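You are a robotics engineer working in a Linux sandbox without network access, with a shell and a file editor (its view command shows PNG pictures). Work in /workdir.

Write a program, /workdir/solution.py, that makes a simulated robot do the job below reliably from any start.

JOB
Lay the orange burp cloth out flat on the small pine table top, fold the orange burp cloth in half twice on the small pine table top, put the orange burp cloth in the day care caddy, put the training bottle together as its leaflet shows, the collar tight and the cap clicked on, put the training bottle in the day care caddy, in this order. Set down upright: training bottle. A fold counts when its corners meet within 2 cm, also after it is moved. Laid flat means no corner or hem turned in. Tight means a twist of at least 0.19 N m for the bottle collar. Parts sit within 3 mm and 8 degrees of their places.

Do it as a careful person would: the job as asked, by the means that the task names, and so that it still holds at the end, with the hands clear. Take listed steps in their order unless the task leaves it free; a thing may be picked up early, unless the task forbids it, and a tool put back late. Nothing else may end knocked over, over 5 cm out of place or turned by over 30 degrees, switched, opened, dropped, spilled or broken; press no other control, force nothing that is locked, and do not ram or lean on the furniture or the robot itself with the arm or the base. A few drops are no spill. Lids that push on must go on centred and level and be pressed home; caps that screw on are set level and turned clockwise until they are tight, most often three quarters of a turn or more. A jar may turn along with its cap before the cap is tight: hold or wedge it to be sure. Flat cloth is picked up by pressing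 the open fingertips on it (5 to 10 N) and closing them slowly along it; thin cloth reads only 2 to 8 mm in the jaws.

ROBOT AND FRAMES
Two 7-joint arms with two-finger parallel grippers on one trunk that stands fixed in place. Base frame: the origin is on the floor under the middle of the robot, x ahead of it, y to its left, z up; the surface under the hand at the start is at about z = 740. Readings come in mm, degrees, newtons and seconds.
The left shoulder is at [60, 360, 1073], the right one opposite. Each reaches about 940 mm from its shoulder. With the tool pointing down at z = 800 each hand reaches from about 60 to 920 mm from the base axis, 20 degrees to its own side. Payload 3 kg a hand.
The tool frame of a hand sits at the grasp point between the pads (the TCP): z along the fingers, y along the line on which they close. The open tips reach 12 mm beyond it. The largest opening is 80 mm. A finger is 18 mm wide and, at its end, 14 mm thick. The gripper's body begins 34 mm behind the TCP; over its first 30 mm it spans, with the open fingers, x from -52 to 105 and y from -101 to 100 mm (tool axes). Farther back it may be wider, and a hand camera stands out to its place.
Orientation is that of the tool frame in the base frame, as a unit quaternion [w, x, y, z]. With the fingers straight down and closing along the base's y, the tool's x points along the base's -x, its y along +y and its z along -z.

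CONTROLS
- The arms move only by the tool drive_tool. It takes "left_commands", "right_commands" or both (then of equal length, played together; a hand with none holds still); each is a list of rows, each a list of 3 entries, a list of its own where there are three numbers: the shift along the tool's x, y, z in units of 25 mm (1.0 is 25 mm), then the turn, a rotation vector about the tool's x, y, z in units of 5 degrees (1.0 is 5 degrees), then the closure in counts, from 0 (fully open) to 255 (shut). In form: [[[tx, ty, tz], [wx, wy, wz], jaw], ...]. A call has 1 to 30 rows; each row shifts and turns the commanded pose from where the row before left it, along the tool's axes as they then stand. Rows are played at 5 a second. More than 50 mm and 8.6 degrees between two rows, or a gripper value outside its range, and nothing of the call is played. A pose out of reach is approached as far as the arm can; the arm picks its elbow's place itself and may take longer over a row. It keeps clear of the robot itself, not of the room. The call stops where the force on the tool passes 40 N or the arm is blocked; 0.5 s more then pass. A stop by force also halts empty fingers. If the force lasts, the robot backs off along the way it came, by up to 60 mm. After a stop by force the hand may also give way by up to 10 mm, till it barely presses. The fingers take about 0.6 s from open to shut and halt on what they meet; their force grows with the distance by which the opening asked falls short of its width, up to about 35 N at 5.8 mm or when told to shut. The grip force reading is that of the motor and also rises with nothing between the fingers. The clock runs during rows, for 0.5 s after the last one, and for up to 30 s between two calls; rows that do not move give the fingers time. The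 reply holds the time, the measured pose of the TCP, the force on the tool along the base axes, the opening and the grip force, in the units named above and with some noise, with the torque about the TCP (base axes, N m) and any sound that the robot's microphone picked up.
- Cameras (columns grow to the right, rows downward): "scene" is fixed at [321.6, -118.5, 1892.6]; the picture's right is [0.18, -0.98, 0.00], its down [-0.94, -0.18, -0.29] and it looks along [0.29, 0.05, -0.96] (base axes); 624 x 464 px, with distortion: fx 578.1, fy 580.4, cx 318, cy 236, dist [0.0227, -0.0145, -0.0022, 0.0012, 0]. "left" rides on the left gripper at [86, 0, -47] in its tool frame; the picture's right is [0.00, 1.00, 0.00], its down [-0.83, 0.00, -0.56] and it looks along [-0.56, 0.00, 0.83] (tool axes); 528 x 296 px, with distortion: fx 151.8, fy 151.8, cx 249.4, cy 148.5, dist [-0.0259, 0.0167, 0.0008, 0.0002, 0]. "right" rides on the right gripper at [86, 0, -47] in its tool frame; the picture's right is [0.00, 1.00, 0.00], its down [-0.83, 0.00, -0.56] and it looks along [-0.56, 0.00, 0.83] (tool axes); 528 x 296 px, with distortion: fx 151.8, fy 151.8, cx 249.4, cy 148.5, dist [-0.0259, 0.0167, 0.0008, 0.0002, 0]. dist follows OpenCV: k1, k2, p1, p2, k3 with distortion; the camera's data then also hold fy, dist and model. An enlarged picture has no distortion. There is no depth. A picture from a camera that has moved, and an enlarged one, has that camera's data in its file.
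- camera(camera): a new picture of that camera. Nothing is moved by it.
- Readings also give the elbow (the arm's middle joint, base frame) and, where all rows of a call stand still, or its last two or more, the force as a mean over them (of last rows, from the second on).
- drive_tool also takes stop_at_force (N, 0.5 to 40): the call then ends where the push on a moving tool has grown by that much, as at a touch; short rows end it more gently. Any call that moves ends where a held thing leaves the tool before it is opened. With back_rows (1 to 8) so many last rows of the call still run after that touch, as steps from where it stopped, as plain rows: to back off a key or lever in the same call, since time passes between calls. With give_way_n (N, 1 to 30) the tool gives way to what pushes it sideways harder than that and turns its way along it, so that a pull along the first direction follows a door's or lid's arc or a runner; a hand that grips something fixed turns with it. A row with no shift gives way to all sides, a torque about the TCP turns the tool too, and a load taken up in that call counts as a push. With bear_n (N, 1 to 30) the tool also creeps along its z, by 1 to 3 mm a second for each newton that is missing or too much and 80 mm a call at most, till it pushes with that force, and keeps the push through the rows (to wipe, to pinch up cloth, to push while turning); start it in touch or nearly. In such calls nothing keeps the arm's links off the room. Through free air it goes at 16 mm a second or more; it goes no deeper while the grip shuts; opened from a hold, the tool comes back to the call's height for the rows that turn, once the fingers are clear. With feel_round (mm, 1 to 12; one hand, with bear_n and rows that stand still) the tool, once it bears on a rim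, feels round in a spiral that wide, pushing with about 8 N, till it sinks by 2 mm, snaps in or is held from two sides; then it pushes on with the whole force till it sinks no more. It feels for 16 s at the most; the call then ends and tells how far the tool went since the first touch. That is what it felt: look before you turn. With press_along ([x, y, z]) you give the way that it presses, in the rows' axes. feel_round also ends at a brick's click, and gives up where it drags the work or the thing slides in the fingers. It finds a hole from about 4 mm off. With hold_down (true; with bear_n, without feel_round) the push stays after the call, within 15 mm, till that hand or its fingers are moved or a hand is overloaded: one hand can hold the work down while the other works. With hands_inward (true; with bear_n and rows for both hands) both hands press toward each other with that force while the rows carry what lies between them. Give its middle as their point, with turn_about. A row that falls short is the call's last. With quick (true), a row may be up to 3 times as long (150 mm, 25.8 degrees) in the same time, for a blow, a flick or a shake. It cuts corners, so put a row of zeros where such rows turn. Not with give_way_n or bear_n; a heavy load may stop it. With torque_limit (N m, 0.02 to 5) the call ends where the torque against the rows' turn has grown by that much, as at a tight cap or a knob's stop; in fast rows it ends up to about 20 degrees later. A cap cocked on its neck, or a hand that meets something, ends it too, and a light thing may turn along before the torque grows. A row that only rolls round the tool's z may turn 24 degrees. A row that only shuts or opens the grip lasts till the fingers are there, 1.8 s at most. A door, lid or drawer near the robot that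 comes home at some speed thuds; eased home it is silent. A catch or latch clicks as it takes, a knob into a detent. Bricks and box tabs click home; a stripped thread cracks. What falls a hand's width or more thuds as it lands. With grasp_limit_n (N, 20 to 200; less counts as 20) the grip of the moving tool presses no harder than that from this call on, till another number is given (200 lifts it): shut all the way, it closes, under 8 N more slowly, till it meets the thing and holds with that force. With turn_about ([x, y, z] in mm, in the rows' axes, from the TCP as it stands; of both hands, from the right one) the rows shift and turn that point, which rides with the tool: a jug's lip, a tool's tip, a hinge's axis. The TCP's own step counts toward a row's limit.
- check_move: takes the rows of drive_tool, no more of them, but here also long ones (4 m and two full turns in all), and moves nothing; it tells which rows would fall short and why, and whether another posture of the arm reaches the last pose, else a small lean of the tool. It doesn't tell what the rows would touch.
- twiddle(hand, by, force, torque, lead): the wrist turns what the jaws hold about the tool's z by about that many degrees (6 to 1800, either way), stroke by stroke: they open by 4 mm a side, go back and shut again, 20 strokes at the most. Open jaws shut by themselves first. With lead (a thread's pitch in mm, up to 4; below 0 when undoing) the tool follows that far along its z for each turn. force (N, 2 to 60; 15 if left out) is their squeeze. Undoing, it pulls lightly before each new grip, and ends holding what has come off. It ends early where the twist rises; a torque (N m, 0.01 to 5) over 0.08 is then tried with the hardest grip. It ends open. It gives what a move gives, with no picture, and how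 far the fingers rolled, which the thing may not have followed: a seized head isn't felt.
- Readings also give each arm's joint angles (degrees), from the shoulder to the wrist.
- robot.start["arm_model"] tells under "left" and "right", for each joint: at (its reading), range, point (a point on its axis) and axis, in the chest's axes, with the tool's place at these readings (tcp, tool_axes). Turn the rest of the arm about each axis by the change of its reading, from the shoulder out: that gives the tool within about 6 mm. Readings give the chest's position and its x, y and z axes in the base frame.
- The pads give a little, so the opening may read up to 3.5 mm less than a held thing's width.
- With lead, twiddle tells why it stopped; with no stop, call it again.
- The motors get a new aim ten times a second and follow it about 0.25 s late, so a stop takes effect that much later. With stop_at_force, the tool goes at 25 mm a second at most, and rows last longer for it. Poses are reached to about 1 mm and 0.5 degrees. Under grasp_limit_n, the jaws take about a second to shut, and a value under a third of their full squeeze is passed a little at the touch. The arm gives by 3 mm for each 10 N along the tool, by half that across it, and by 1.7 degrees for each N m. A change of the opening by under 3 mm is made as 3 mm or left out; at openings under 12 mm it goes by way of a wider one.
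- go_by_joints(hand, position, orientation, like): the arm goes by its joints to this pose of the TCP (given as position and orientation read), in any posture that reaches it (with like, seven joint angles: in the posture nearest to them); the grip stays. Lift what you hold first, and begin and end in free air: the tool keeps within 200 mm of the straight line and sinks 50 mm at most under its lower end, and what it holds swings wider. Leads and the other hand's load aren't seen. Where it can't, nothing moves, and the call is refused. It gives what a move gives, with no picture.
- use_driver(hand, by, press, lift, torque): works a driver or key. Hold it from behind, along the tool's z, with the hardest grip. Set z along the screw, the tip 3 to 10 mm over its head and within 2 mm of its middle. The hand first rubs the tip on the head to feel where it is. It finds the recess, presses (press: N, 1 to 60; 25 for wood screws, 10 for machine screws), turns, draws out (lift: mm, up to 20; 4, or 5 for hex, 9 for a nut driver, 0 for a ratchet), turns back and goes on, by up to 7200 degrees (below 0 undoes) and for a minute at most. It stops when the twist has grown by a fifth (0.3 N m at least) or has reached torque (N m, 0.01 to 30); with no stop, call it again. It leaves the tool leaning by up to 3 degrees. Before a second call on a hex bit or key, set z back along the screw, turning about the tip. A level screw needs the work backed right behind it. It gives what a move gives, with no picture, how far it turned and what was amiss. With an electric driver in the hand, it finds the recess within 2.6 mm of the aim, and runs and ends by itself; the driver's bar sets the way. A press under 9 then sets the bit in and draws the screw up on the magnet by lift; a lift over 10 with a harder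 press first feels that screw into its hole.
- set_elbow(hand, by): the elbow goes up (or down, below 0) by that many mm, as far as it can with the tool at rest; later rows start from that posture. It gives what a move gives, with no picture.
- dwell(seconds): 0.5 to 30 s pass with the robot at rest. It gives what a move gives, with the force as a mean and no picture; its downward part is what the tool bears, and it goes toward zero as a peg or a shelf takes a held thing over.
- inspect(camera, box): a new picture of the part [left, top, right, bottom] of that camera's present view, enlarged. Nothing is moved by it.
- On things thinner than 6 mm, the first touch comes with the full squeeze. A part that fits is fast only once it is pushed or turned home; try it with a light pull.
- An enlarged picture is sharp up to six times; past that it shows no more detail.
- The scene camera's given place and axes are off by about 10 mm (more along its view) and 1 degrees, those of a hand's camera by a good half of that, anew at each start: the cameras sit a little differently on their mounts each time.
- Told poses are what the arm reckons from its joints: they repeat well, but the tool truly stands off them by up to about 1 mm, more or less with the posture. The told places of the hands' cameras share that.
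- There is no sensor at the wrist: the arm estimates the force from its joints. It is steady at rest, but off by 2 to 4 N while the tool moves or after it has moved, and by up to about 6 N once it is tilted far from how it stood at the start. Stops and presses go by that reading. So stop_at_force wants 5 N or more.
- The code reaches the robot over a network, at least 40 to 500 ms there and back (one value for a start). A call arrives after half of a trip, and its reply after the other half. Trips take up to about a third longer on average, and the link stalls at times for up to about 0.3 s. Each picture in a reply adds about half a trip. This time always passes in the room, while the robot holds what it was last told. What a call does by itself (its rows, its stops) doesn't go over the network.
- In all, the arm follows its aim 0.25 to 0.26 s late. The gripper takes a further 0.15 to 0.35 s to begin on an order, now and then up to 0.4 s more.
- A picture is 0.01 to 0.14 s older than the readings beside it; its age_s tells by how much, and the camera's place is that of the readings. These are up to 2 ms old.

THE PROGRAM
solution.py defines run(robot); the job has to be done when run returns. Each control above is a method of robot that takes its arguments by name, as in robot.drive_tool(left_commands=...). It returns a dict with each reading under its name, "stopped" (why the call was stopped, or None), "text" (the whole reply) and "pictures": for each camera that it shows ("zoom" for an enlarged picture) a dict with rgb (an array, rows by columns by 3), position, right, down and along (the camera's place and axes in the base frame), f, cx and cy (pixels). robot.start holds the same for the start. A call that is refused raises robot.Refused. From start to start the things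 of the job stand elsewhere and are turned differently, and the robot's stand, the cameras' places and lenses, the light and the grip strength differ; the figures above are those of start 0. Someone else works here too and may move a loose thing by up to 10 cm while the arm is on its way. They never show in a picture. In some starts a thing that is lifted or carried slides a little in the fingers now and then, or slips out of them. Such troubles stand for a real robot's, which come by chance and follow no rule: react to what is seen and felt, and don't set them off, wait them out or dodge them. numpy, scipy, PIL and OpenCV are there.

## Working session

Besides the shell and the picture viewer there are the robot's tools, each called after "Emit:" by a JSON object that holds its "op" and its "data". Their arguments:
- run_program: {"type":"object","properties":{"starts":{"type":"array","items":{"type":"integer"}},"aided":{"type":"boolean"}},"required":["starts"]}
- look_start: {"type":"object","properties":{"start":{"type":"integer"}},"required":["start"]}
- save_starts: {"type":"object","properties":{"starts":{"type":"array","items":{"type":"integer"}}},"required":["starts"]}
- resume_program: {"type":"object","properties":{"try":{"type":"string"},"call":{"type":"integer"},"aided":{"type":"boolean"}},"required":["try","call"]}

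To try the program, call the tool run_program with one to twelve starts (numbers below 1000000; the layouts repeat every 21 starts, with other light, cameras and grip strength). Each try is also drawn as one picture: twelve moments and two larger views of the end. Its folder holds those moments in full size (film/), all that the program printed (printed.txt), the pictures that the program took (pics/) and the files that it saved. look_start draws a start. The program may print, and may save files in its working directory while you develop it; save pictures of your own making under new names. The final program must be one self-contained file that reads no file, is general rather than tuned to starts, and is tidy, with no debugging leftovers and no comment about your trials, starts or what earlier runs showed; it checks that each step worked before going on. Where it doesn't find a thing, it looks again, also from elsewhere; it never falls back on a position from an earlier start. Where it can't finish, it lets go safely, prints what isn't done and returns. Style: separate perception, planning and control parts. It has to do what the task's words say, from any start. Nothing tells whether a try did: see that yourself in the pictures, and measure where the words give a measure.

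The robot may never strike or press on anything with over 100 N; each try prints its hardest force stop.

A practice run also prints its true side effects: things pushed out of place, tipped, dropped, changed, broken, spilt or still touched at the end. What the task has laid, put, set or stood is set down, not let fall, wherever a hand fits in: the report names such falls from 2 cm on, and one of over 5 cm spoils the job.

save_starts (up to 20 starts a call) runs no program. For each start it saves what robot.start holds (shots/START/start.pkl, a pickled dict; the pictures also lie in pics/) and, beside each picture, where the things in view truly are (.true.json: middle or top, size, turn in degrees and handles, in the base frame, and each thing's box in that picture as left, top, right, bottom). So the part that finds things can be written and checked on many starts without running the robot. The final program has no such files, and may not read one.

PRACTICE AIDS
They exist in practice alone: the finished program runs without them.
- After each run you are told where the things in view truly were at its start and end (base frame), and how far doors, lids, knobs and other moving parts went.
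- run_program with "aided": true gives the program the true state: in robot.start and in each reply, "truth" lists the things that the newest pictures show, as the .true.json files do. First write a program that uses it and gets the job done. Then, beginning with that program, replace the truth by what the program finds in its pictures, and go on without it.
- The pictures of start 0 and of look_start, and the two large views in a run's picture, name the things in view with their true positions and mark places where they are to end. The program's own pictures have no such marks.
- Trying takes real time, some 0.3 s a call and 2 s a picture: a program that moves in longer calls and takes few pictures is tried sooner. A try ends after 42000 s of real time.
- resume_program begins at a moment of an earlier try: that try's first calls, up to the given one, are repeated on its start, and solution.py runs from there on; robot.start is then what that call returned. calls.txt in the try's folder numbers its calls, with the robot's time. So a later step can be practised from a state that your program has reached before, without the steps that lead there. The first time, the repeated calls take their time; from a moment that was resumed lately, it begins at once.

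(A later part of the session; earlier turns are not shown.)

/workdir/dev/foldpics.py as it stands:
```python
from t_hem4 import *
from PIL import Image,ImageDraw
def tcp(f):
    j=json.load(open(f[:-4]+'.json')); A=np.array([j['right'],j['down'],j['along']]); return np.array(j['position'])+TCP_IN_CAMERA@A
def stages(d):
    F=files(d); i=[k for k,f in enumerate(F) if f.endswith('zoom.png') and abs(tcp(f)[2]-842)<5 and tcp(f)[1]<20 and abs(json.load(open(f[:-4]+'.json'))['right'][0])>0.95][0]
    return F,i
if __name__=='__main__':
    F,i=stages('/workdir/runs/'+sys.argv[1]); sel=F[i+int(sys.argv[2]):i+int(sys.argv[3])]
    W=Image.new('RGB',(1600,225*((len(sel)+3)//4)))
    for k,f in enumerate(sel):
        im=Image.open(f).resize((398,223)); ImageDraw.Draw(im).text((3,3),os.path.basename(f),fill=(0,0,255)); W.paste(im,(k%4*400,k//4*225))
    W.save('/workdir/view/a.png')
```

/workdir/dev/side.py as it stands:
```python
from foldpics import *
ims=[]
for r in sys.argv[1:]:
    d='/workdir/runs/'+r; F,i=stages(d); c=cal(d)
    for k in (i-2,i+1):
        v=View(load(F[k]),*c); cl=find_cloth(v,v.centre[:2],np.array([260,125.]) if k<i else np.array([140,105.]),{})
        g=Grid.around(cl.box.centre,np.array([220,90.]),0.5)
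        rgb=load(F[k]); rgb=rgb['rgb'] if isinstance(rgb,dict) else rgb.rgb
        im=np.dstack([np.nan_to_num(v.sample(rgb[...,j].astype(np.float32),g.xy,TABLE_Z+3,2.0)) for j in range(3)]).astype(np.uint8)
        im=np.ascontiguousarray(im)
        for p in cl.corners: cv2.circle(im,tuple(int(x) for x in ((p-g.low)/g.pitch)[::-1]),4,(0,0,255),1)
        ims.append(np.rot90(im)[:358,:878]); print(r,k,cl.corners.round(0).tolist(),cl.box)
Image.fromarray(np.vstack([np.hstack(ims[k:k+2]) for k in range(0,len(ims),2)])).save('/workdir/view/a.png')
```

View /workdir/runs/190_start370/film.png

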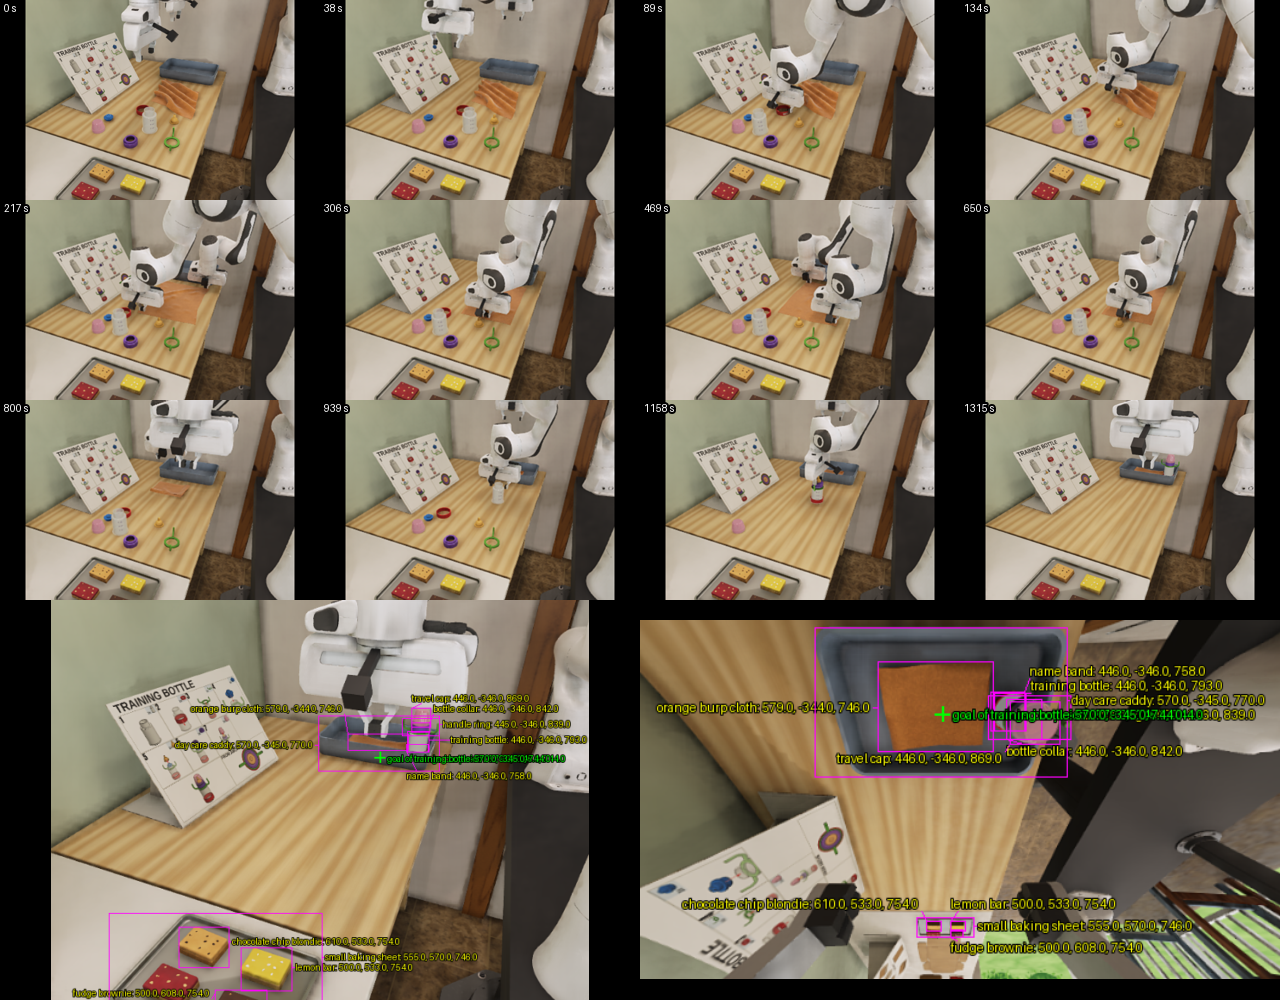

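Emit:
{"op": "run_program", "data": {"starts": [376,377,378,379,380,381,382,383,384,385,386,387]}}

```text
start 376: the program ran to its end; ended at 839 s after 553 calls; force stops 0; side effects: none; picture: runs/191_start376/film.png
truly, at the start (base frame, mm): orange burp cloth middle [588.0, -47.0, 751.0], its own corners [[495.0, -147.0, 741.0], [732.0, -209.0, 746.0], [683.0, 58.0, 741.0], [444.0, 117.0, 743.0]], 60% lying open; small pine table top top [710.0, -83.0, 740.0], turned 90.0 degrees; day caddy top [570.0, -395.0, 744.0], turned -90.0 degrees; training bottle middle [528.0, 190.0, 789.0], turned -166.0 degrees; name band middle [654.0, 95.0, 749.0], turned 82.0 degrees; handle ring middle [398.0, 199.0, 757.0], turned -121.0 degrees; air vent middle [493.0, 342.0, 751.0], turned -48.0 degrees; bottle nipple middle [623.0, 209.0, 758.0], turned -128.0 degrees; bottle collar middle [608.0, 298.0, 752.0], turned 83.0 degrees; travel cap middle [765.0, 359.0, 761.0], turned 167.0 degrees; day care caddy middle [570.0, -395.0, 770.0], turned -90.0 degrees; lemon bar middle [500.0, 483.0, 754.0], turned -89.0 degrees; chocolate chip blondie middle [610.0, 483.0, 754.0], turned -93.0 degrees; small baking sheet middle [555.0, 520.0, 746.0], turned -90.0 degrees; fudge brownie middle [500.0, 558.0, 754.0], turned -87.0 degrees; raspberry bar middle [610.0, 558.0, 754.0], turned -91.0 degrees
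truly, at the end (base frame, mm): orange burp cloth middle [579.0, -393.0, 747.0], its own corners [[486.0, -331.0, 745.0], [482.0, -334.0, 745.0], [491.0, -333.0, 746.0], [480.0, -353.0, 746.0]], 27% lying open; small pine table top top [710.0, -83.0, 740.0], turned 90.0 degrees; day caddy top [570.0, -395.0, 744.0], turned -90.0 degrees; training bottle middle [445.0, -398.0, 793.0], turned 95.0 degrees; name band middle [445.0, -399.0, 758.0], turned 7.0 degrees; handle ring middle [445.0, -398.0, 839.0], turned 177.0 degrees; bottle nipple middle [445.0, -398.0, 863.0], turned 132.0 degrees; bottle collar middle [445.0, -398.0, 842.0], turned -80.0 degrees; travel cap middle [445.0, -398.0, 870.0], turned 120.0 degrees; day care caddy middle [570.0, -395.0, 770.0], turned -90.0 degrees; lemon bar middle [500.0, 483.0, 754.0], turned -89.0 degrees; fudge brownie middle [500.0, 558.0, 754.0], turned -87.0 degrees; small baking sheet middle [555.0, 520.0, 746.0], turned -90.0 degrees; chocolate chip blondie middle [610.0, 483.0, 754.0], turned -93.0 degrees; raspberry bar middle [610.0, 558.0, 754.0], turned -91.0 degrees
The job is done.

start 377: the program ran to its end; ended at 857 s after 533 calls; force stops 0; side effects: none; picture: runs/191_start377/film.png
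truly, at the start (base frame, mm): orange burp cloth middle [495.0, -149.0, 751.0], its own corners [[394.0, -242.0, 741.0], [629.0, -319.0, 744.0], [597.0, -52.0, 741.0], [361.0, 22.0, 742.0]], 61% lying open; small pine table top top [660.0, -132.0, 740.0], turned 90.0 degrees; day caddy top [520.0, -445.0, 744.0], turned -90.0 degrees; training bottle middle [530.0, 114.0, 789.0], turned 40.0 degrees; name band middle [636.0, 302.0, 749.0], turned -3.0 degrees; handle ring middle [411.0, 173.0, 757.0], turned 125.0 degrees; air vent middle [464.0, 328.0, 751.0], turned 32.0 degrees; bottle nipple middle [535.0, 223.0, 758.0], turned 61.0 degrees; bottle collar middle [640.0, 193.0, 752.0], turned 113.0 degrees; travel cap middle [796.0, 252.0, 761.0], turned 17.0 degrees; bottle leaflet middle [848.0, -186.0, 873.0], turned -99.0 degrees; day care caddy middle [520.0, -445.0, 770.0], turned -90.0 degrees; chocolate chip blondie middle [560.0, 433.0, 754.0], turned -93.0 degrees; lemon bar middle [450.0, 433.0, 754.0], turned -89.0 degrees; small baking sheet middle [505.0, 470.0, 746.0], turned -90.0 degrees
truly, at the end (base frame, mm): orange burp cloth middle [525.0, -446.0, 747.0], its own corners [[440.0, -382.0, 745.0], [436.0, -390.0, 745.0], [440.0, -379.0, 749.0], [433.0, -378.0, 747.0]], 27% lying open; small pine table top top [660.0, -132.0, 740.0], turned 90.0 degrees; day caddy top [520.0, -445.0, 744.0], turned -90.0 degrees; training bottle middle [397.0, -447.0, 793.0], turned -47.0 degrees; name band middle [397.0, -448.0, 758.0], turned 89.0 degrees; handle ring middle [397.0, -448.0, 839.0], turned -1.0 degrees; bottle collar middle [397.0, -447.0, 842.0], turned -13.0 degrees; travel cap middle [397.0, -447.0, 869.0], turned -39.0 degrees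; lemon bar middle [450.0, 433.0, 754.0], turned -89.0 degrees; day care caddy middle [520.0, -445.0, 770.0], turned -90.0 degrees; fudge brownie middle [450.0, 508.0, 754.0], turned -87.0 degrees; small baking sheet middle [505.0, 470.0, 746.0], turned -90.0 degrees; chocolate chip blondie middle [560.0, 433.0, 754.0], turned -93.0 degrees; raspberry bar middle [560.0, 508.0, 754.0], turned -91.0 degrees; bottle leaflet middle [848.0, -186.0, 873.0], turned -99.0 degrees; brown pizza box inner wall middle [510.0, 641.0, 741.0], turned to -0.0 degrees (shut 90.0, open 0.0)
truly, parts that move: brown pizza box inner wall turns from 90 (shut) to 0 (open) degrees: -0 at the start, -0 to -0 on the way, -0 at the end
The job is done.

start 378: the program ran to its end; ended at 906 s after 538 calls; force stops 0; side effects: none; picture: runs/191_start378/film.png
truly, at the start (base frame, mm): orange burp cloth middle [529.0, -68.0, 751.0], its own corners [[441.0, -174.0, 741.0], [679.0, -225.0, 745.0], [620.0, 39.0, 741.0], [379.0, 89.0, 742.0]], 60% lying open; small pine table top top [710.0, -83.0, 740.0], turned 90.0 degrees; day caddy top [570.0, -395.0, 744.0], turned -90.0 degrees; training bottle middle [588.0, 118.0, 789.0], turned 34.0 degrees; name band middle [740.0, 122.0, 749.0], turned 53.0 degrees; handle ring middle [458.0, 171.0, 757.0], turned 69.0 degrees; air vent middle [418.0, 339.0, 751.0], turned -42.0 degrees; bottle nipple middle [567.0, 296.0, 758.0], turned 58.0 degrees; bottle collar middle [659.0, 233.0, 752.0], turned 110.0 degrees; travel cap middle [829.0, 279.0, 761.0], turned -152.0 degrees; day care caddy middle [570.0, -395.0, 770.0], turned -90.0 degrees; chocolate chip blondie middle [610.0, 483.0, 754.0], turned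 -93.0 degrees; lemon bar middle [500.0, 483.0, 754.0], turned -89.0 degrees; small baking sheet middle [555.0, 520.0, 746.0], turned -90.0 degrees; bottle leaflet middle [922.0, -22.0, 873.0], turned -92.0 degrees
truly, at the end (base frame, mm): orange burp cloth middle [581.0, -395.0, 746.0], its own corners [[486.0, -335.0, 746.0], [486.0, -337.0, 745.0], [495.0, -337.0, 749.0], [491.0, -331.0, 748.0]], 27% lying open; small pine table top top [710.0, -83.0, 740.0], turned 90.0 degrees; day caddy top [570.0, -395.0, 744.0], turned -90.0 degrees; training bottle middle [445.0, -396.0, 793.0], turned -36.0 degrees; name band middle [445.0, -396.0, 758.0], turned -76.0 degrees; handle ring middle [445.0, -396.0, 839.0], turned 4.0 degrees; bottle collar middle [445.0, -396.0, 842.0], turned 16.0 degrees; travel cap middle [445.0, -396.0, 870.0], turned 173.0 degrees; day care caddy middle [570.0, -395.0, 770.0], turned -90.0 degrees; lemon bar middle [500.0, 483.0, 754.0], turned -89.0 degrees; fudge brownie middle [500.0, 558.0, 754.0], turned -87.0 degrees; small baking sheet middle [555.0, 520.0, 746.0], turned -90.0 degrees; chocolate chip blondie middle [610.0, 483.0, 754.0], turned -93.0 degrees; raspberry bar middle [610.0, 558.0, 754.0], turned -91.0 degrees
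The job is done.

start 379: the program ran to its end; ended at 936 s after 565 calls; force stops 0; side effects: none; picture: runs/191_start379/film.png
truly, at the start (base frame, mm): orange burp cloth middle [664.0, -87.0, 751.0], its own corners [[559.0, -175.0, 741.0], [785.0, -267.0, 745.0], [772.0, 3.0, 741.0], [542.0, 93.0, 742.0]], 60% lying open; small pine table top top [760.0, -82.0, 740.0], turned 90.0 degrees; day caddy top [620.0, -395.0, 744.0], turned -90.0 degrees; training bottle middle [644.0, 123.0, 789.0], turned -90.0 degrees; name band middle [821.0, 211.0, 749.0], turned -139.0 degrees; handle ring middle [440.0, 296.0, 757.0], turned -94.0 degrees; air vent middle [556.0, 187.0, 751.0], turned -126.0 degrees; bottle nipple middle [464.0, 176.0, 758.0], turned -54.0 degrees; bottle collar middle [561.0, 299.0, 752.0], turned -146.0 degrees; travel cap middle [712.0, 297.0, 761.0], turned -85.0 degrees; day care caddy middle [620.0, -395.0, 770.0], turned -90.0 degrees; lemon bar middle [550.0, 483.0, 754.0], turned -89.0 degrees; chocolate chip blondie middle [660.0, 483.0, 754.0], turned -93.0 degrees; small baking sheet middle [605.0, 520.0, 746.0], turned -90.0 degrees; fudge brownie middle [550.0, 558.0, 754.0], turned -87.0 degrees
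truly, at the end (base frame, mm): orange burp cloth middle [630.0, -395.0, 747.0], its own corners [[541.0, -334.0, 745.0], [538.0, -339.0, 745.0], [538.0, -337.0, 747.0], [533.0, -332.0, 745.0]], 27% lying open; small pine table top top [760.0, -82.0, 740.0], turned 90.0 degrees; day caddy top [620.0, -395.0, 744.0], turned -90.0 degrees; training bottle middle [494.0, -397.0, 793.0], turned 139.0 degrees; name band middle [494.0, -397.0, 758.0], turned 111.0 degrees; handle ring middle [494.0, -397.0, 839.0], turned 5.0 degrees; air vent middle [494.0, -397.0, 843.0], turned 113.0 degrees; bottle nipple middle [494.0, -397.0, 863.0], turned 177.0 degrees; bottle collar middle [494.0, -397.0, 842.0], turned 22.0 degrees; travel cap middle [494.0, -397.0, 869.0], turned -173.0 degrees; day care caddy middle [620.0, -395.0, 770.0], turned -90.0 degrees; lemon bar middle [550.0, 483.0, 754.0], turned -89.0 degrees; fudge brownie middle [550.0, 558.0, 754.0], turned -87.0 degrees; small baking sheet middle [605.0, 520.0, 746.0], turned -90.0 degrees; chocolate chip blondie middle [660.0, 483.0, 754.0], turned -93.0 degrees
The job is done.

start 380: the program ran to its end; ended at 1053 s after 565 calls; force stops 0; side effects: none; picture: runs/191_start380/film.png
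truly, at the start (base frame, mm): orange burp cloth middle [690.0, 0.0, 751.0], its own corners [[612.0, -114.0, 741.0], [858.0, -138.0, 746.0], [768.0, 117.0, 741.0], [522.0, 138.0, 742.0]], 60% lying open; small pine table top top [810.0, -32.0, 740.0], turned 90.0 degrees; day caddy top [670.0, -345.0, 744.0], turned -90.0 degrees; training bottle middle [731.0, 284.0, 789.0], turned -76.0 degrees; name band middle [779.0, 174.0, 749.0], turned -108.0 degrees; handle ring middle [498.0, 272.0, 757.0], turned -50.0 degrees; air vent middle [686.0, 387.0, 751.0], turned -135.0 degrees; bottle nipple middle [822.0, 292.0, 758.0], turned -51.0 degrees; bottle collar middle [635.0, 176.0, 752.0], turned 114.0 degrees; travel cap middle [545.0, 410.0, 761.0], turned -78.0 degrees; lemon bar middle [600.0, 533.0, 754.0], turned -89.0 degrees; day care caddy middle [670.0, -345.0, 770.0], turned -90.0 degrees; chocolate chip blondie middle [710.0, 533.0, 754.0], turned -93.0 degrees; small baking sheet middle [655.0, 570.0, 746.0], turned -90.0 degrees; fudge brownie middle [600.0, 608.0, 754.0], turned -87.0 degrees; raspberry bar middle [710.0, 608.0, 754.0], turned -91.0 degrees
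truly, at the end (base frame, mm): orange burp cloth middle [681.0, -343.0, 746.0], its own corners [[586.0, -285.0, 745.0], [586.0, -287.0, 745.0], [591.0, -289.0, 748.0], [586.0, -282.0, 748.0]], 27% lying open; small pine table top top [810.0, -32.0, 740.0], turned 90.0 degrees; day caddy top [670.0, -345.0, 744.0], turned -90.0 degrees; training bottle middle [546.0, -346.0, 793.0], turned -167.0 degrees; name band middle [546.0, -345.0, 758.0], turned 50.0 degrees; handle ring middle [546.0, -346.0, 839.0], turned -177.0 degrees; bottle collar middle [546.0, -346.0, 842.0], turned -28.0 degrees; travel cap middle [546.0, -346.0, 870.0], turned -121.0 degrees; day care caddy middle [670.0, -345.0, 770.0], turned -90.0 degrees; lemon bar middle [600.0, 533.0, 754.0], turned -89.0 degrees
The job is done.

start 381: the program ran to its end; ended at 859 s after 560 calls; force stops 0; side effects: none; picture: runs/191_start381/film.png
truly, at the start (base frame, mm): orange burp cloth middle [606.0, -146.0, 751.0], its own corners [[528.0, -259.0, 741.0], [770.0, -289.0, 746.0], [686.0, -31.0, 741.0], [441.0, -4.0, 742.0]], 60% lying open; small pine table top top [710.0, -133.0, 740.0], turned 90.0 degrees; day caddy top [570.0, -445.0, 744.0], turned -90.0 degrees; training bottle middle [756.0, 320.0, 789.0], turned 176.0 degrees; name band middle [693.0, 62.0, 749.0], turned -1.0 degrees; handle ring middle [422.0, 105.0, 757.0], turned 21.0 degrees; air vent middle [541.0, 259.0, 751.0], turned 96.0 degrees; bottle nipple middle [579.0, 53.0, 758.0], turned 32.0 degrees; bottle collar middle [608.0, 163.0, 752.0], turned 122.0 degrees; travel cap middle [701.0, 217.0, 761.0], turned -115.0 degrees; day care caddy middle [570.0, -445.0, 770.0], turned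 -90.0 degrees; chocolate chip blondie middle [610.0, 432.0, 754.0], turned -93.0 degrees; lemon bar middle [500.0, 432.0, 754.0], turned -89.0 degrees; small baking sheet middle [555.0, 470.0, 746.0], turned -90.0 degrees
truly, at the end (base frame, mm): orange burp cloth middle [583.0, -447.0, 747.0], its own corners [[496.0, -386.0, 746.0], [497.0, -386.0, 745.0], [492.0, -384.0, 748.0], [487.0, -381.0, 747.0]], 27% lying open; small pine table top top [710.0, -133.0, 740.0], turned 90.0 degrees; day caddy top [570.0, -445.0, 744.0], turned -90.0 degrees; training bottle middle [444.0, -447.0, 793.0], turned 67.0 degrees; name band middle [444.0, -446.0, 758.0], turned -29.0 degrees; handle ring middle [444.0, -447.0, 839.0], turned 177.0 degrees; bottle collar middle [444.0, -447.0, 842.0], turned -74.0 degrees; travel cap middle [444.0, -447.0, 870.0], turned 176.0 degrees; lemon bar middle [500.0, 432.0, 754.0], turned -89.0 degrees; day care caddy middle [570.0, -445.0, 770.0], turned -90.0 degrees; fudge brownie middle [500.0, 507.0, 754.0], turned -87.0 degrees; small baking sheet middle [555.0, 470.0, 746.0], turned -90.0 degrees; chocolate chip blondie middle [610.0, 432.0, 754.0], turned -93.0 degrees; raspberry bar middle [610.0, 507.0, 754.0], turned -91.0 degrees
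truly, parts that move: brown pizza box inner wall turns from 90 (shut) to 0 (open) degrees: -0 at the start, -0 to -0 on the way, -0 at the end; brown pizza box left front ear turns from 90 (shut) to 0 (open) degrees: -0 at the start, -0 to -0 on the way, -0 at the end; brown pizza box wall top turns from 90 (shut) to 0 (open) degrees: -0 at the start, -0 to -0 on the way, -0 at the end; brown pizza box right front ear turns from 90 (shut) to 0 (open) degrees: -0 at the start, -0 to -0 on the way, -0 at the end; brown pizza box front wall turns from 90 (shut) to 0 (open) degrees: -0 at the start, -0 to -0 on the way, -0 at the end
The job is done.

start 382: the program ran to its end; ended at 973 s after 593 calls; force stops 0; side effects: none; picture: runs/191_start382/film.png
truly, at the start (base frame, mm): orange burp cloth middle [623.0, -40.0, 751.0], its own corners [[555.0, -160.0, 741.0], [800.0, -166.0, 746.0], [693.0, 82.0, 741.0], [446.0, 86.0, 742.0]], 61% lying open; small pine table top top [760.0, -33.0, 740.0], turned 90.0 degrees; day caddy top [620.0, -345.0, 744.0], turned -90.0 degrees; training bottle middle [842.0, 303.0, 789.0], turned -81.0 degrees; name band middle [763.0, 166.0, 749.0], turned 35.0 degrees; handle ring middle [642.0, 328.0, 757.0], turned -68.0 degrees; air vent middle [482.0, 306.0, 751.0], turned 101.0 degrees; bottle nipple middle [440.0, 165.0, 758.0], turned -83.0 degrees; bottle collar middle [658.0, 169.0, 752.0], turned 126.0 degrees; travel cap middle [746.0, 332.0, 761.0], turned -84.0 degrees; day care caddy middle [620.0, -345.0, 770.0], turned -90.0 degrees
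truly, at the end (base frame, mm): orange burp cloth middle [627.0, -346.0, 747.0], its own corners [[535.0, -287.0, 746.0], [535.0, -287.0, 745.0], [538.0, -288.0, 749.0], [532.0, -283.0, 749.0]], 28% lying open; small pine table top top [760.0, -33.0, 740.0], turned 90.0 degrees; day caddy top [620.0, -345.0, 744.0], turned -90.0 degrees; training bottle middle [495.0, -347.0, 793.0], turned -163.0 degrees; name band middle [495.0, -347.0, 758.0], turned -37.0 degrees; handle ring middle [495.0, -348.0, 839.0], turned -178.0 degrees; bottle nipple middle [495.0, -347.0, 863.0], turned -172.0 degrees; bottle collar middle [495.0, -347.0, 842.0], turned 24.0 degrees; travel cap middle [495.0, -347.0, 869.0], turned -128.0 degrees; day care caddy middle [620.0, -345.0, 770.0], turned -90.0 degrees; lemon bar middle [550.0, 532.0, 754.0], turned -89.0 degrees; fudge brownie middle [550.0, 608.0, 754.0], turned -87.0 degrees; small baking sheet middle [605.0, 570.0, 746.0], turned -90.0 degrees
The job is done.

start 383: the program ran to its end; ended at 1108 s after 672 calls; force stops 0; side effects: none; picture: runs/191_start383/film.png
truly, at the start (base frame, mm): orange burp cloth middle [485.0, -97.0, 751.0], its own corners [[389.0, -194.0, 741.0], [624.0, -265.0, 746.0], [583.0, 4.0, 741.0], [345.0, 69.0, 742.0]], 61% lying open; small pine table top top [610.0, -82.0, 740.0], turned 90.0 degrees; day caddy top [470.0, -395.0, 744.0], turned -90.0 degrees; training bottle middle [489.0, 293.0, 789.0], turned 127.0 degrees; name band middle [617.0, 69.0, 749.0], turned -101.0 degrees; handle ring middle [346.0, 198.0, 757.0], turned -93.0 degrees; air vent middle [348.0, 321.0, 751.0], turned 83.0 degrees; bottle nipple middle [476.0, 174.0, 758.0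], turned 34.0 degrees; bottle collar middle [698.0, 290.0, 752.0], turned -43.0 degrees; travel cap middle [695.0, 205.0, 761.0], turned -86.0 degrees; bottle leaflet middle [849.0, 17.0, 873.0], turned -88.0 degrees; day care caddy middle [470.0, -395.0, 770.0], turned -90.0 degrees
truly, at the end (base frame, mm): orange burp cloth middle [480.0, -396.0, 746.0], its own corners [[384.0, -336.0, 746.0], [385.0, -338.0, 745.0], [392.0, -338.0, 748.0], [389.0, -330.0, 747.0]], 27% lying open; small pine table top top [610.0, -82.0, 740.0], turned 90.0 degrees; day caddy top [470.0, -395.0, 744.0], turned -90.0 degrees; training bottle middle [346.0, -397.0, 793.0], turned 24.0 degrees; name band middle [346.0, -397.0, 758.0], turned 125.0 degrees; handle ring middle [346.0, -397.0, 839.0], turned 179.0 degrees; bottle nipple middle [347.0, -398.0, 863.0], turned -56.0 degrees; bottle collar middle [346.0, -397.0, 842.0], turned -158.0 degrees; travel cap middle [346.0, -397.0, 869.0], turned 132.0 degrees; lemon bar middle [400.0, 483.0, 754.0], turned -89.0 degrees; day care caddy middle [470.0, -395.0, 770.0], turned -90.0 degrees; chocolate chip blondie middle [510.0, 483.0, 754.0], turned -93.0 degrees; small baking sheet middle [455.0, 520.0, 746.0], turned -90.0 degrees; fudge brownie middle [400.0, 558.0, 754.0], turned -87.0 degrees; raspberry bar middle [510.0, 558.0, 754.0], turned -91.0 degrees
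The job is done.

start 384: the program ran to its end; ended at 1161 s after 613 calls; force stops 0; side effects: none; picture: runs/191_start384/film.png
truly, at the start (base frame, mm): orange burp cloth middle [548.0, -111.0, 751.0], its own corners [[453.0, -210.0, 741.0], [689.0, -277.0, 746.0], [645.0, -9.0, 741.0], [406.0, 54.0, 742.0]], 60% lying open; small pine table top top [710.0, -83.0, 740.0], turned 90.0 degrees; day caddy top [570.0, -395.0, 744.0], turned -90.0 degrees; training bottle middle [638.0, 298.0, 789.0], turned 152.0 degrees; name band middle [759.0, 210.0, 749.0], turned 62.0 degrees; handle ring middle [455.0, 172.0, 757.0], turned 56.0 degrees; air vent middle [477.0, 317.0, 751.0], turned 66.0 degrees; bottle nipple middle [637.0, 177.0, 758.0], turned 46.0 degrees; bottle collar middle [742.0, 377.0, 752.0], turned 99.0 degrees; travel cap middle [741.0, 83.0, 761.0], turned -97.0 degrees; day care caddy middle [570.0, -395.0, 770.0], turned -90.0 degrees
truly, at the end (base frame, mm): orange burp cloth middle [581.0, -397.0, 747.0], its own corners [[488.0, -338.0, 745.0], [487.0, -339.0, 745.0], [492.0, -338.0, 749.0], [487.0, -334.0, 748.0]], 26% lying open; small pine table top top [710.0, -83.0, 740.0], turned 90.0 degrees; day caddy top [570.0, -395.0, 744.0], turned -90.0 degrees; training bottle middle [447.0, -396.0, 793.0], turned 68.0 degrees; name band middle [447.0, -396.0, 758.0], turned -48.0 degrees; handle ring middle [447.0, -396.0, 839.0], turned 1.0 degrees; bottle nipple middle [447.0, -395.0, 863.0], turned -33.0 degrees; bottle collar middle [447.0, -396.0, 842.0], turned -1.0 degrees; travel cap middle [447.0, -396.0, 869.0], turned -132.0 degrees; day care caddy middle [570.0, -395.0, 770.0], turned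 -90.0 degrees; lemon bar middle [500.0, 483.0, 754.0], turned -89.0 degrees; fudge brownie middle [500.0, 558.0, 754.0], turned -87.0 degrees; small baking sheet middle [555.0, 520.0, 746.0], turned -90.0 degrees; chocolate chip blondie middle [610.0, 483.0, 754.0], turned -93.0 degrees; raspberry bar middle [610.0, 558.0, 754.0], turned -91.0 degrees
The job is done.

start 385: the program ran to its end; ended at 411 s after 244 calls; force stops 0; side effects: none; picture: runs/191_start385/film.png
truly, at the start (base frame, mm): orange burp cloth middle [543.0, -96.0, 751.0], its own corners [[462.0, -207.0, 741.0], [704.0, -242.0, 746.0], [626.0, 17.0, 741.0], [382.0, 50.0, 742.0]], 60% lying open; small pine table top top [710.0, -82.0, 740.0], turned 90.0 degrees; day caddy top [570.0, -395.0, 744.0], turned -90.0 degrees; training bottle middle [619.0, 233.0, 789.0], turned -97.0 degrees; name band middle [771.0, 39.0, 749.0], turned 101.0 degrees; handle ring middle [464.0, 280.0, 757.0], turned 34.0 degrees; air vent middle [587.0, 312.0, 751.0], turned -27.0 degrees; bottle nipple middle [442.0, 156.0, 758.0], turned -13.0 degrees; bottle collar middle [780.0, 288.0, 752.0], turned -25.0 degrees; travel cap middle [682.0, 316.0, 761.0], turned 10.0 degrees; brown pizza box left front ear middle [442.0, 751.0, 741.0], turned to -0.0 degrees (shut 90.0, open 0.0); brown pizza box front wall middle [560.0, 750.0, 741.0], turned to -0.0 degrees (shut 90.0, open 0.0); brown pizza box wall top middle [560.0, 720.0, 741.0], turned to -0.0 degrees (shut 90.0, open 0.0); brown pizza box left side middle [441.0, 873.0, 741.0], turned to 0.0 degrees (shut 90.0, open 0.0); brown pizza box inner wall middle [560.0, 691.0, 741.0], turned to -0.0 degrees (shut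 90.0, open 0.0); brown pizza box middle [560.0, 874.0, 741.0], turned 0.0 degrees
truly, at the end (base frame, mm): orange burp cloth middle [615.0, -112.0, 743.0], its own corners [[704.0, -176.0, 741.0], [707.0, -169.0, 741.0], [704.0, -175.0, 745.0], [707.0, -181.0, 744.0]], 27% lying open; small pine table top top [710.0, -82.0, 740.0], turned 90.0 degrees; day caddy top [570.0, -395.0, 744.0], turned -90.0 degrees; training bottle middle [744.0, 210.0, 789.0], turned -96.0 degrees; name band middle [771.0, 39.0, 749.0], turned 101.0 degrees; handle ring middle [464.0, 280.0, 757.0], turned 34.0 degrees; air vent middle [587.0, 312.0, 751.0], turned -27.0 degrees; bottle nipple middle [415.0, 170.0, 758.0], turned -14.0 degrees; bottle collar middle [780.0, 288.0, 752.0], turned -25.0 degrees; travel cap middle [682.0, 316.0, 761.0], turned 10.0 degrees; day care caddy middle [570.0, -395.0, 770.0], turned -90.0 degrees; lemon bar middle [500.0, 483.0, 754.0], turned -89.0 degrees; fudge brownie middle [500.0, 558.0, 754.0], turned -87.0 degrees; small baking sheet middle [555.0, 520.0, 746.0], turned -90.0 degrees; chocolate chip blondie middle [610.0, 483.0, 754.0], turned -93.0 degrees; raspberry bar middle [610.0, 558.0, 754.0], turned -91.0 degrees
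truly, parts that move: brown pizza box left front ear turns from 90 (shut) to 0 (open) degrees: -0 at the start, -0 to -0 on the way, -0 at the end; brown pizza box front wall turns from 90 (shut) to 0 (open) degrees: -0 at the start, -0 to -0 on the way, -0 at the end; brown pizza box wall top turns from 90 (shut) to 0 (open) degrees: -0 at the start, -0 to -0 on the way, -0 at the end; brown pizza box left side turns from 90 (shut) to 0 (open) degrees: 0 at the start, 0 to 0 on the way, 0 at the end; brown pizza box inner wall turns from 90 (shut) to 0 (open) degrees: -0 at the start, -0 to -0 on the way, -0 at the end
Stopped: the corners of the fold do not meet.
Not done: fold the cloth in half twice; put the cloth in the caddy; put the bottle together; put the bottle in the caddy.

start 386: the program ran to its end; ended at 899 s after 618 calls; force stops 0; side effects: none; picture: runs/191_start386/film.png
truly, at the start (base frame, mm): orange burp cloth middle [720.0, -158.0, 751.0], its own corners [[638.0, -267.0, 741.0], [879.0, -307.0, 746.0], [805.0, -46.0, 741.0], [561.0, -10.0, 742.0]], 60% lying open; small pine table top top [810.0, -133.0, 740.0], turned 90.0 degrees; day caddy top [670.0, -445.0, 744.0], turned -90.0 degrees; training bottle middle [792.0, 252.0, 789.0], turned -177.0 degrees; name band middle [716.0, 108.0, 749.0], turned 138.0 degrees; handle ring middle [508.0, 159.0, 757.0], turned -93.0 degrees; air vent middle [554.0, 281.0, 751.0], turned 30.0 degrees; bottle nipple middle [613.0, 128.0, 758.0], turned 6.0 degrees; bottle collar middle [646.0, 210.0, 752.0], turned -45.0 degrees; travel cap middle [815.0, 132.0, 761.0], turned 134.0 degrees; day care caddy middle [670.0, -445.0, 770.0], turned -90.0 degrees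; lemon bar middle [600.0, 432.0, 754.0], turned -89.0 degrees; chocolate chip blondie middle [710.0, 432.0, 754.0], turned -93.0 degrees; small baking sheet middle [655.0, 470.0, 746.0], turned -90.0 degrees; fudge brownie middle [600.0, 507.0, 754.0], turned -87.0 degrees; raspberry bar middle [710.0, 507.0, 754.0], turned -91.0 degrees
truly, at the end (base frame, mm): orange burp cloth middle [678.0, -447.0, 747.0], its own corners [[592.0, -386.0, 746.0], [592.0, -387.0, 745.0], [585.0, -385.0, 747.0], [580.0, -381.0, 745.0]], 27% lying open; small pine table top top [810.0, -133.0, 740.0], turned 90.0 degrees; day caddy top [670.0, -445.0, 744.0], turned -90.0 degrees; training bottle middle [547.0, -445.0, 793.0], turned 102.0 degrees; name band middle [547.0, -445.0, 758.0], turned -18.0 degrees; handle ring middle [546.0, -445.0, 839.0], turned 175.0 degrees; bottle collar middle [547.0, -445.0, 842.0], turned -153.0 degrees; travel cap middle [547.0, -445.0, 870.0], turned 87.0 degrees; day care caddy middle [670.0, -445.0, 770.0], turned -90.0 degrees; lemon bar middle [600.0, 432.0, 754.0], turned -89.0 degrees; fudge brownie middle [600.0, 507.0, 754.0], turned -87.0 degrees; small baking sheet middle [655.0, 470.0, 746.0], turned -90.0 degrees
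The job is done.

start 387: the program ran to its end; ended at 1077 s after 557 calls; force stops 0; side effects: none; picture: runs/191_start387/film.png
truly, at the start (base frame, mm): orange burp cloth middle [661.0, -59.0, 751.0], its own corners [[574.0, -165.0, 741.0], [816.0, -211.0, 746.0], [749.0, 51.0, 741.0], [506.0, 94.0, 742.0]], 60% lying open; small pine table top top [760.0, -32.0, 740.0], turned 90.0 degrees; day caddy top [620.0, -345.0, 744.0], turned -90.0 degrees; training bottle middle [651.0, 219.0, 789.0], turned -147.0 degrees; name band middle [780.0, 233.0, 749.0], turned 75.0 degrees; handle ring middle [484.0, 297.0, 757.0], turned 98.0 degrees; air vent middle [543.0, 184.0, 751.0], turned 139.0 degrees; bottle nipple middle [569.0, 342.0, 758.0], turned -83.0 degrees; bottle collar middle [666.0, 343.0, 752.0], turned -113.0 degrees; travel cap middle [861.0, 368.0, 761.0], turned 97.0 degrees; day care caddy middle [620.0, -345.0, 770.0], turned -90.0 degrees; bottle leaflet middle [953.0, -88.0, 873.0], turned -101.0 degrees; lemon bar middle [550.0, 533.0, 754.0], turned -89.0 degrees
truly, at the end (base frame, mm): orange burp cloth middle [633.0, -342.0, 748.0], its own corners [[536.0, -286.0, 745.0], [533.0, -289.0, 745.0], [546.0, -283.0, 748.0], [540.0, -279.0, 746.0]], 26% lying open; small pine table top top [760.0, -32.0, 740.0], turned 90.0 degrees; day caddy top [620.0, -345.0, 744.0], turned -90.0 degrees; training bottle middle [594.0, -9.0, 789.0], turned 179.0 degrees; name band middle [593.0, -10.0, 754.0], turned 40.0 degrees; handle ring middle [593.0, -9.0, 835.0], turned 82.0 degrees; air vent middle [594.0, -9.0, 839.0], turned 95.0 degrees; bottle collar middle [594.0, -9.0, 838.0], turned -177.0 degrees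; travel cap middle [594.0, -9.0, 865.0], turned 179.0 degrees; day care caddy middle [620.0, -345.0, 770.0], turned -90.0 degrees; lemon bar middle [550.0, 533.0, 754.0], turned -89.0 degrees; fudge brownie middle [550.0, 608.0, 754.0], turned -87.0 degrees; small baking sheet middle [605.0, 570.0, 746.0], turned -90.0 degrees
Stopped: the cap does not sit right on the bottle.
Not done: put the bottle together; put the bottle in the caddy.
```

```bash
cd /workdir/dev; sed -i 's/abs(tcp(f)\[2\]-842)<5 and tcp(f)\[1\]<20/abs(tcp(f)[2]-835)<22 and tcp(f)[1]<60/' foldpics.py; python side.py 191_start385 191_start376; cp ../view/a.png ../view/b.png; python foldpics.py 191_start376 -2 14; cat t_sit2.py; cat t_hem4.py | head -30
```

```text
191_start385 35 [[338.0, -182.0], [707.0, -173.0], [709.0, -39.0], [328.0, -43.0]] Box(centre=array([ 518.7, -109.9]), size=array([382.3, 147.3]), yaw=0.9166542887687683)
191_start385 38 [[524.0, -197.0], [704.0, -181.0], [712.0, -44.0], [520.0, -39.0]] Box(centre=array([ 614.1, -114.1]), size=array([201. , 162.8]), yaw=1.0416266918182373)
191_start376 41 [[347.0, -174.0], [705.0, -166.0], [701.0, -34.0], [326.0, -46.0]] Box(centre=array([ 515.5, -108.1]), size=array([379., 149.]), yaw=0.0)
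191_start376 44 [[521.0, -184.0], [703.0, -170.0], [714.0, -37.0], [521.0, -37.0]] Box(centre=array([ 616.7, -109.9]), size=array([197.1, 150.2]), yaw=1.023030161857605)
from t_hem4 import *
R=pickle.load(open('/workdir/data/sits.pk','rb')); O={k:[] for k in range(1,7)}
for f,c,k,at in R:
    v=View(load(f),*c); marks=[(m,SEAT_Z[m]) for m in (BAND,RING)[:k]]
    axis,s0=find_upright([v],marks,at-20,at+21); seen,s=find_upright([v],[(PARTS[k],SEAT_Z[PARTS[k]])],axis-12,axis+13)
    u=unit(at-v.centre[:2]); O[k].append((int(f.split('start')[1][:3]),s0,s,np.linalg.norm(seen-axis),(seen-axis)@u,(seen-axis)@turned(u,90.)))
np.set_printoptions(precision=2)
for k,a in O.items():
    a=np.array(a); print(PARTS[k].name,len(a),'axis',a[:,1].min().round(2),'score',np.sort(a[:,2])[[0,1,2,len(a)//2]],'off',np.sort(a[:,3])[[len(a)//2,-3,-2,-1]],'along',a[:,4].mean().round(2),a[:,4].std().round(2),'aside',a[:,5].std().round(2),'343:',a[a[:,0]==343][:,1:])
from devlib import *; import cv2
K=build(); globals().update({k:v for k,v in K.__dict__.items() if not k.startswith('__')})
def load(f):
    j=json.load(open(f[:-4]+'.json')); j['rgb']=cv2.imread(f)[...,::-1]
    A=np.array([j['right'],j['down'],j['along']]); j['pose']=np.r_[np.array(j['position'])+TCP_IN_CAMERA@A,0,0,0]; return j
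def files(d): return sorted(glob.glob(d+'/pics/*.png'),key=lambda f:int(os.path.basename(f).split('_')[0]))[3:]
def cal(d):
    P=[load(f) for f in files(d) if f.endswith('right.png')][:4]; w=find_wood_tint(P); return find_mount_error(P,w),w
if __name__=='__main__':
    d='/workdir/runs/172_start318'; c=cal(d); print(c); ims=[]
    for n in (271,290,310,329,349,368,387,406):
        v=View(load(d+'/pics/%d_zoom.png'%n),*c); t=Box(np.array([710.,-133]),TABLE_SIZE); y=v.centre[1]
        fr=find_front_edge(v,t,y); print(n,fr,find_hem(v,np.array([fr+60,y]),180.,100.)-60)
        ims.append(np.hstack([v.rgb[...,::-1],np.dstack([v.cloth*255]*3)]))
    cv2.imwrite('/workdir/view/a.png',np.vstack(ims[1:3]))
```

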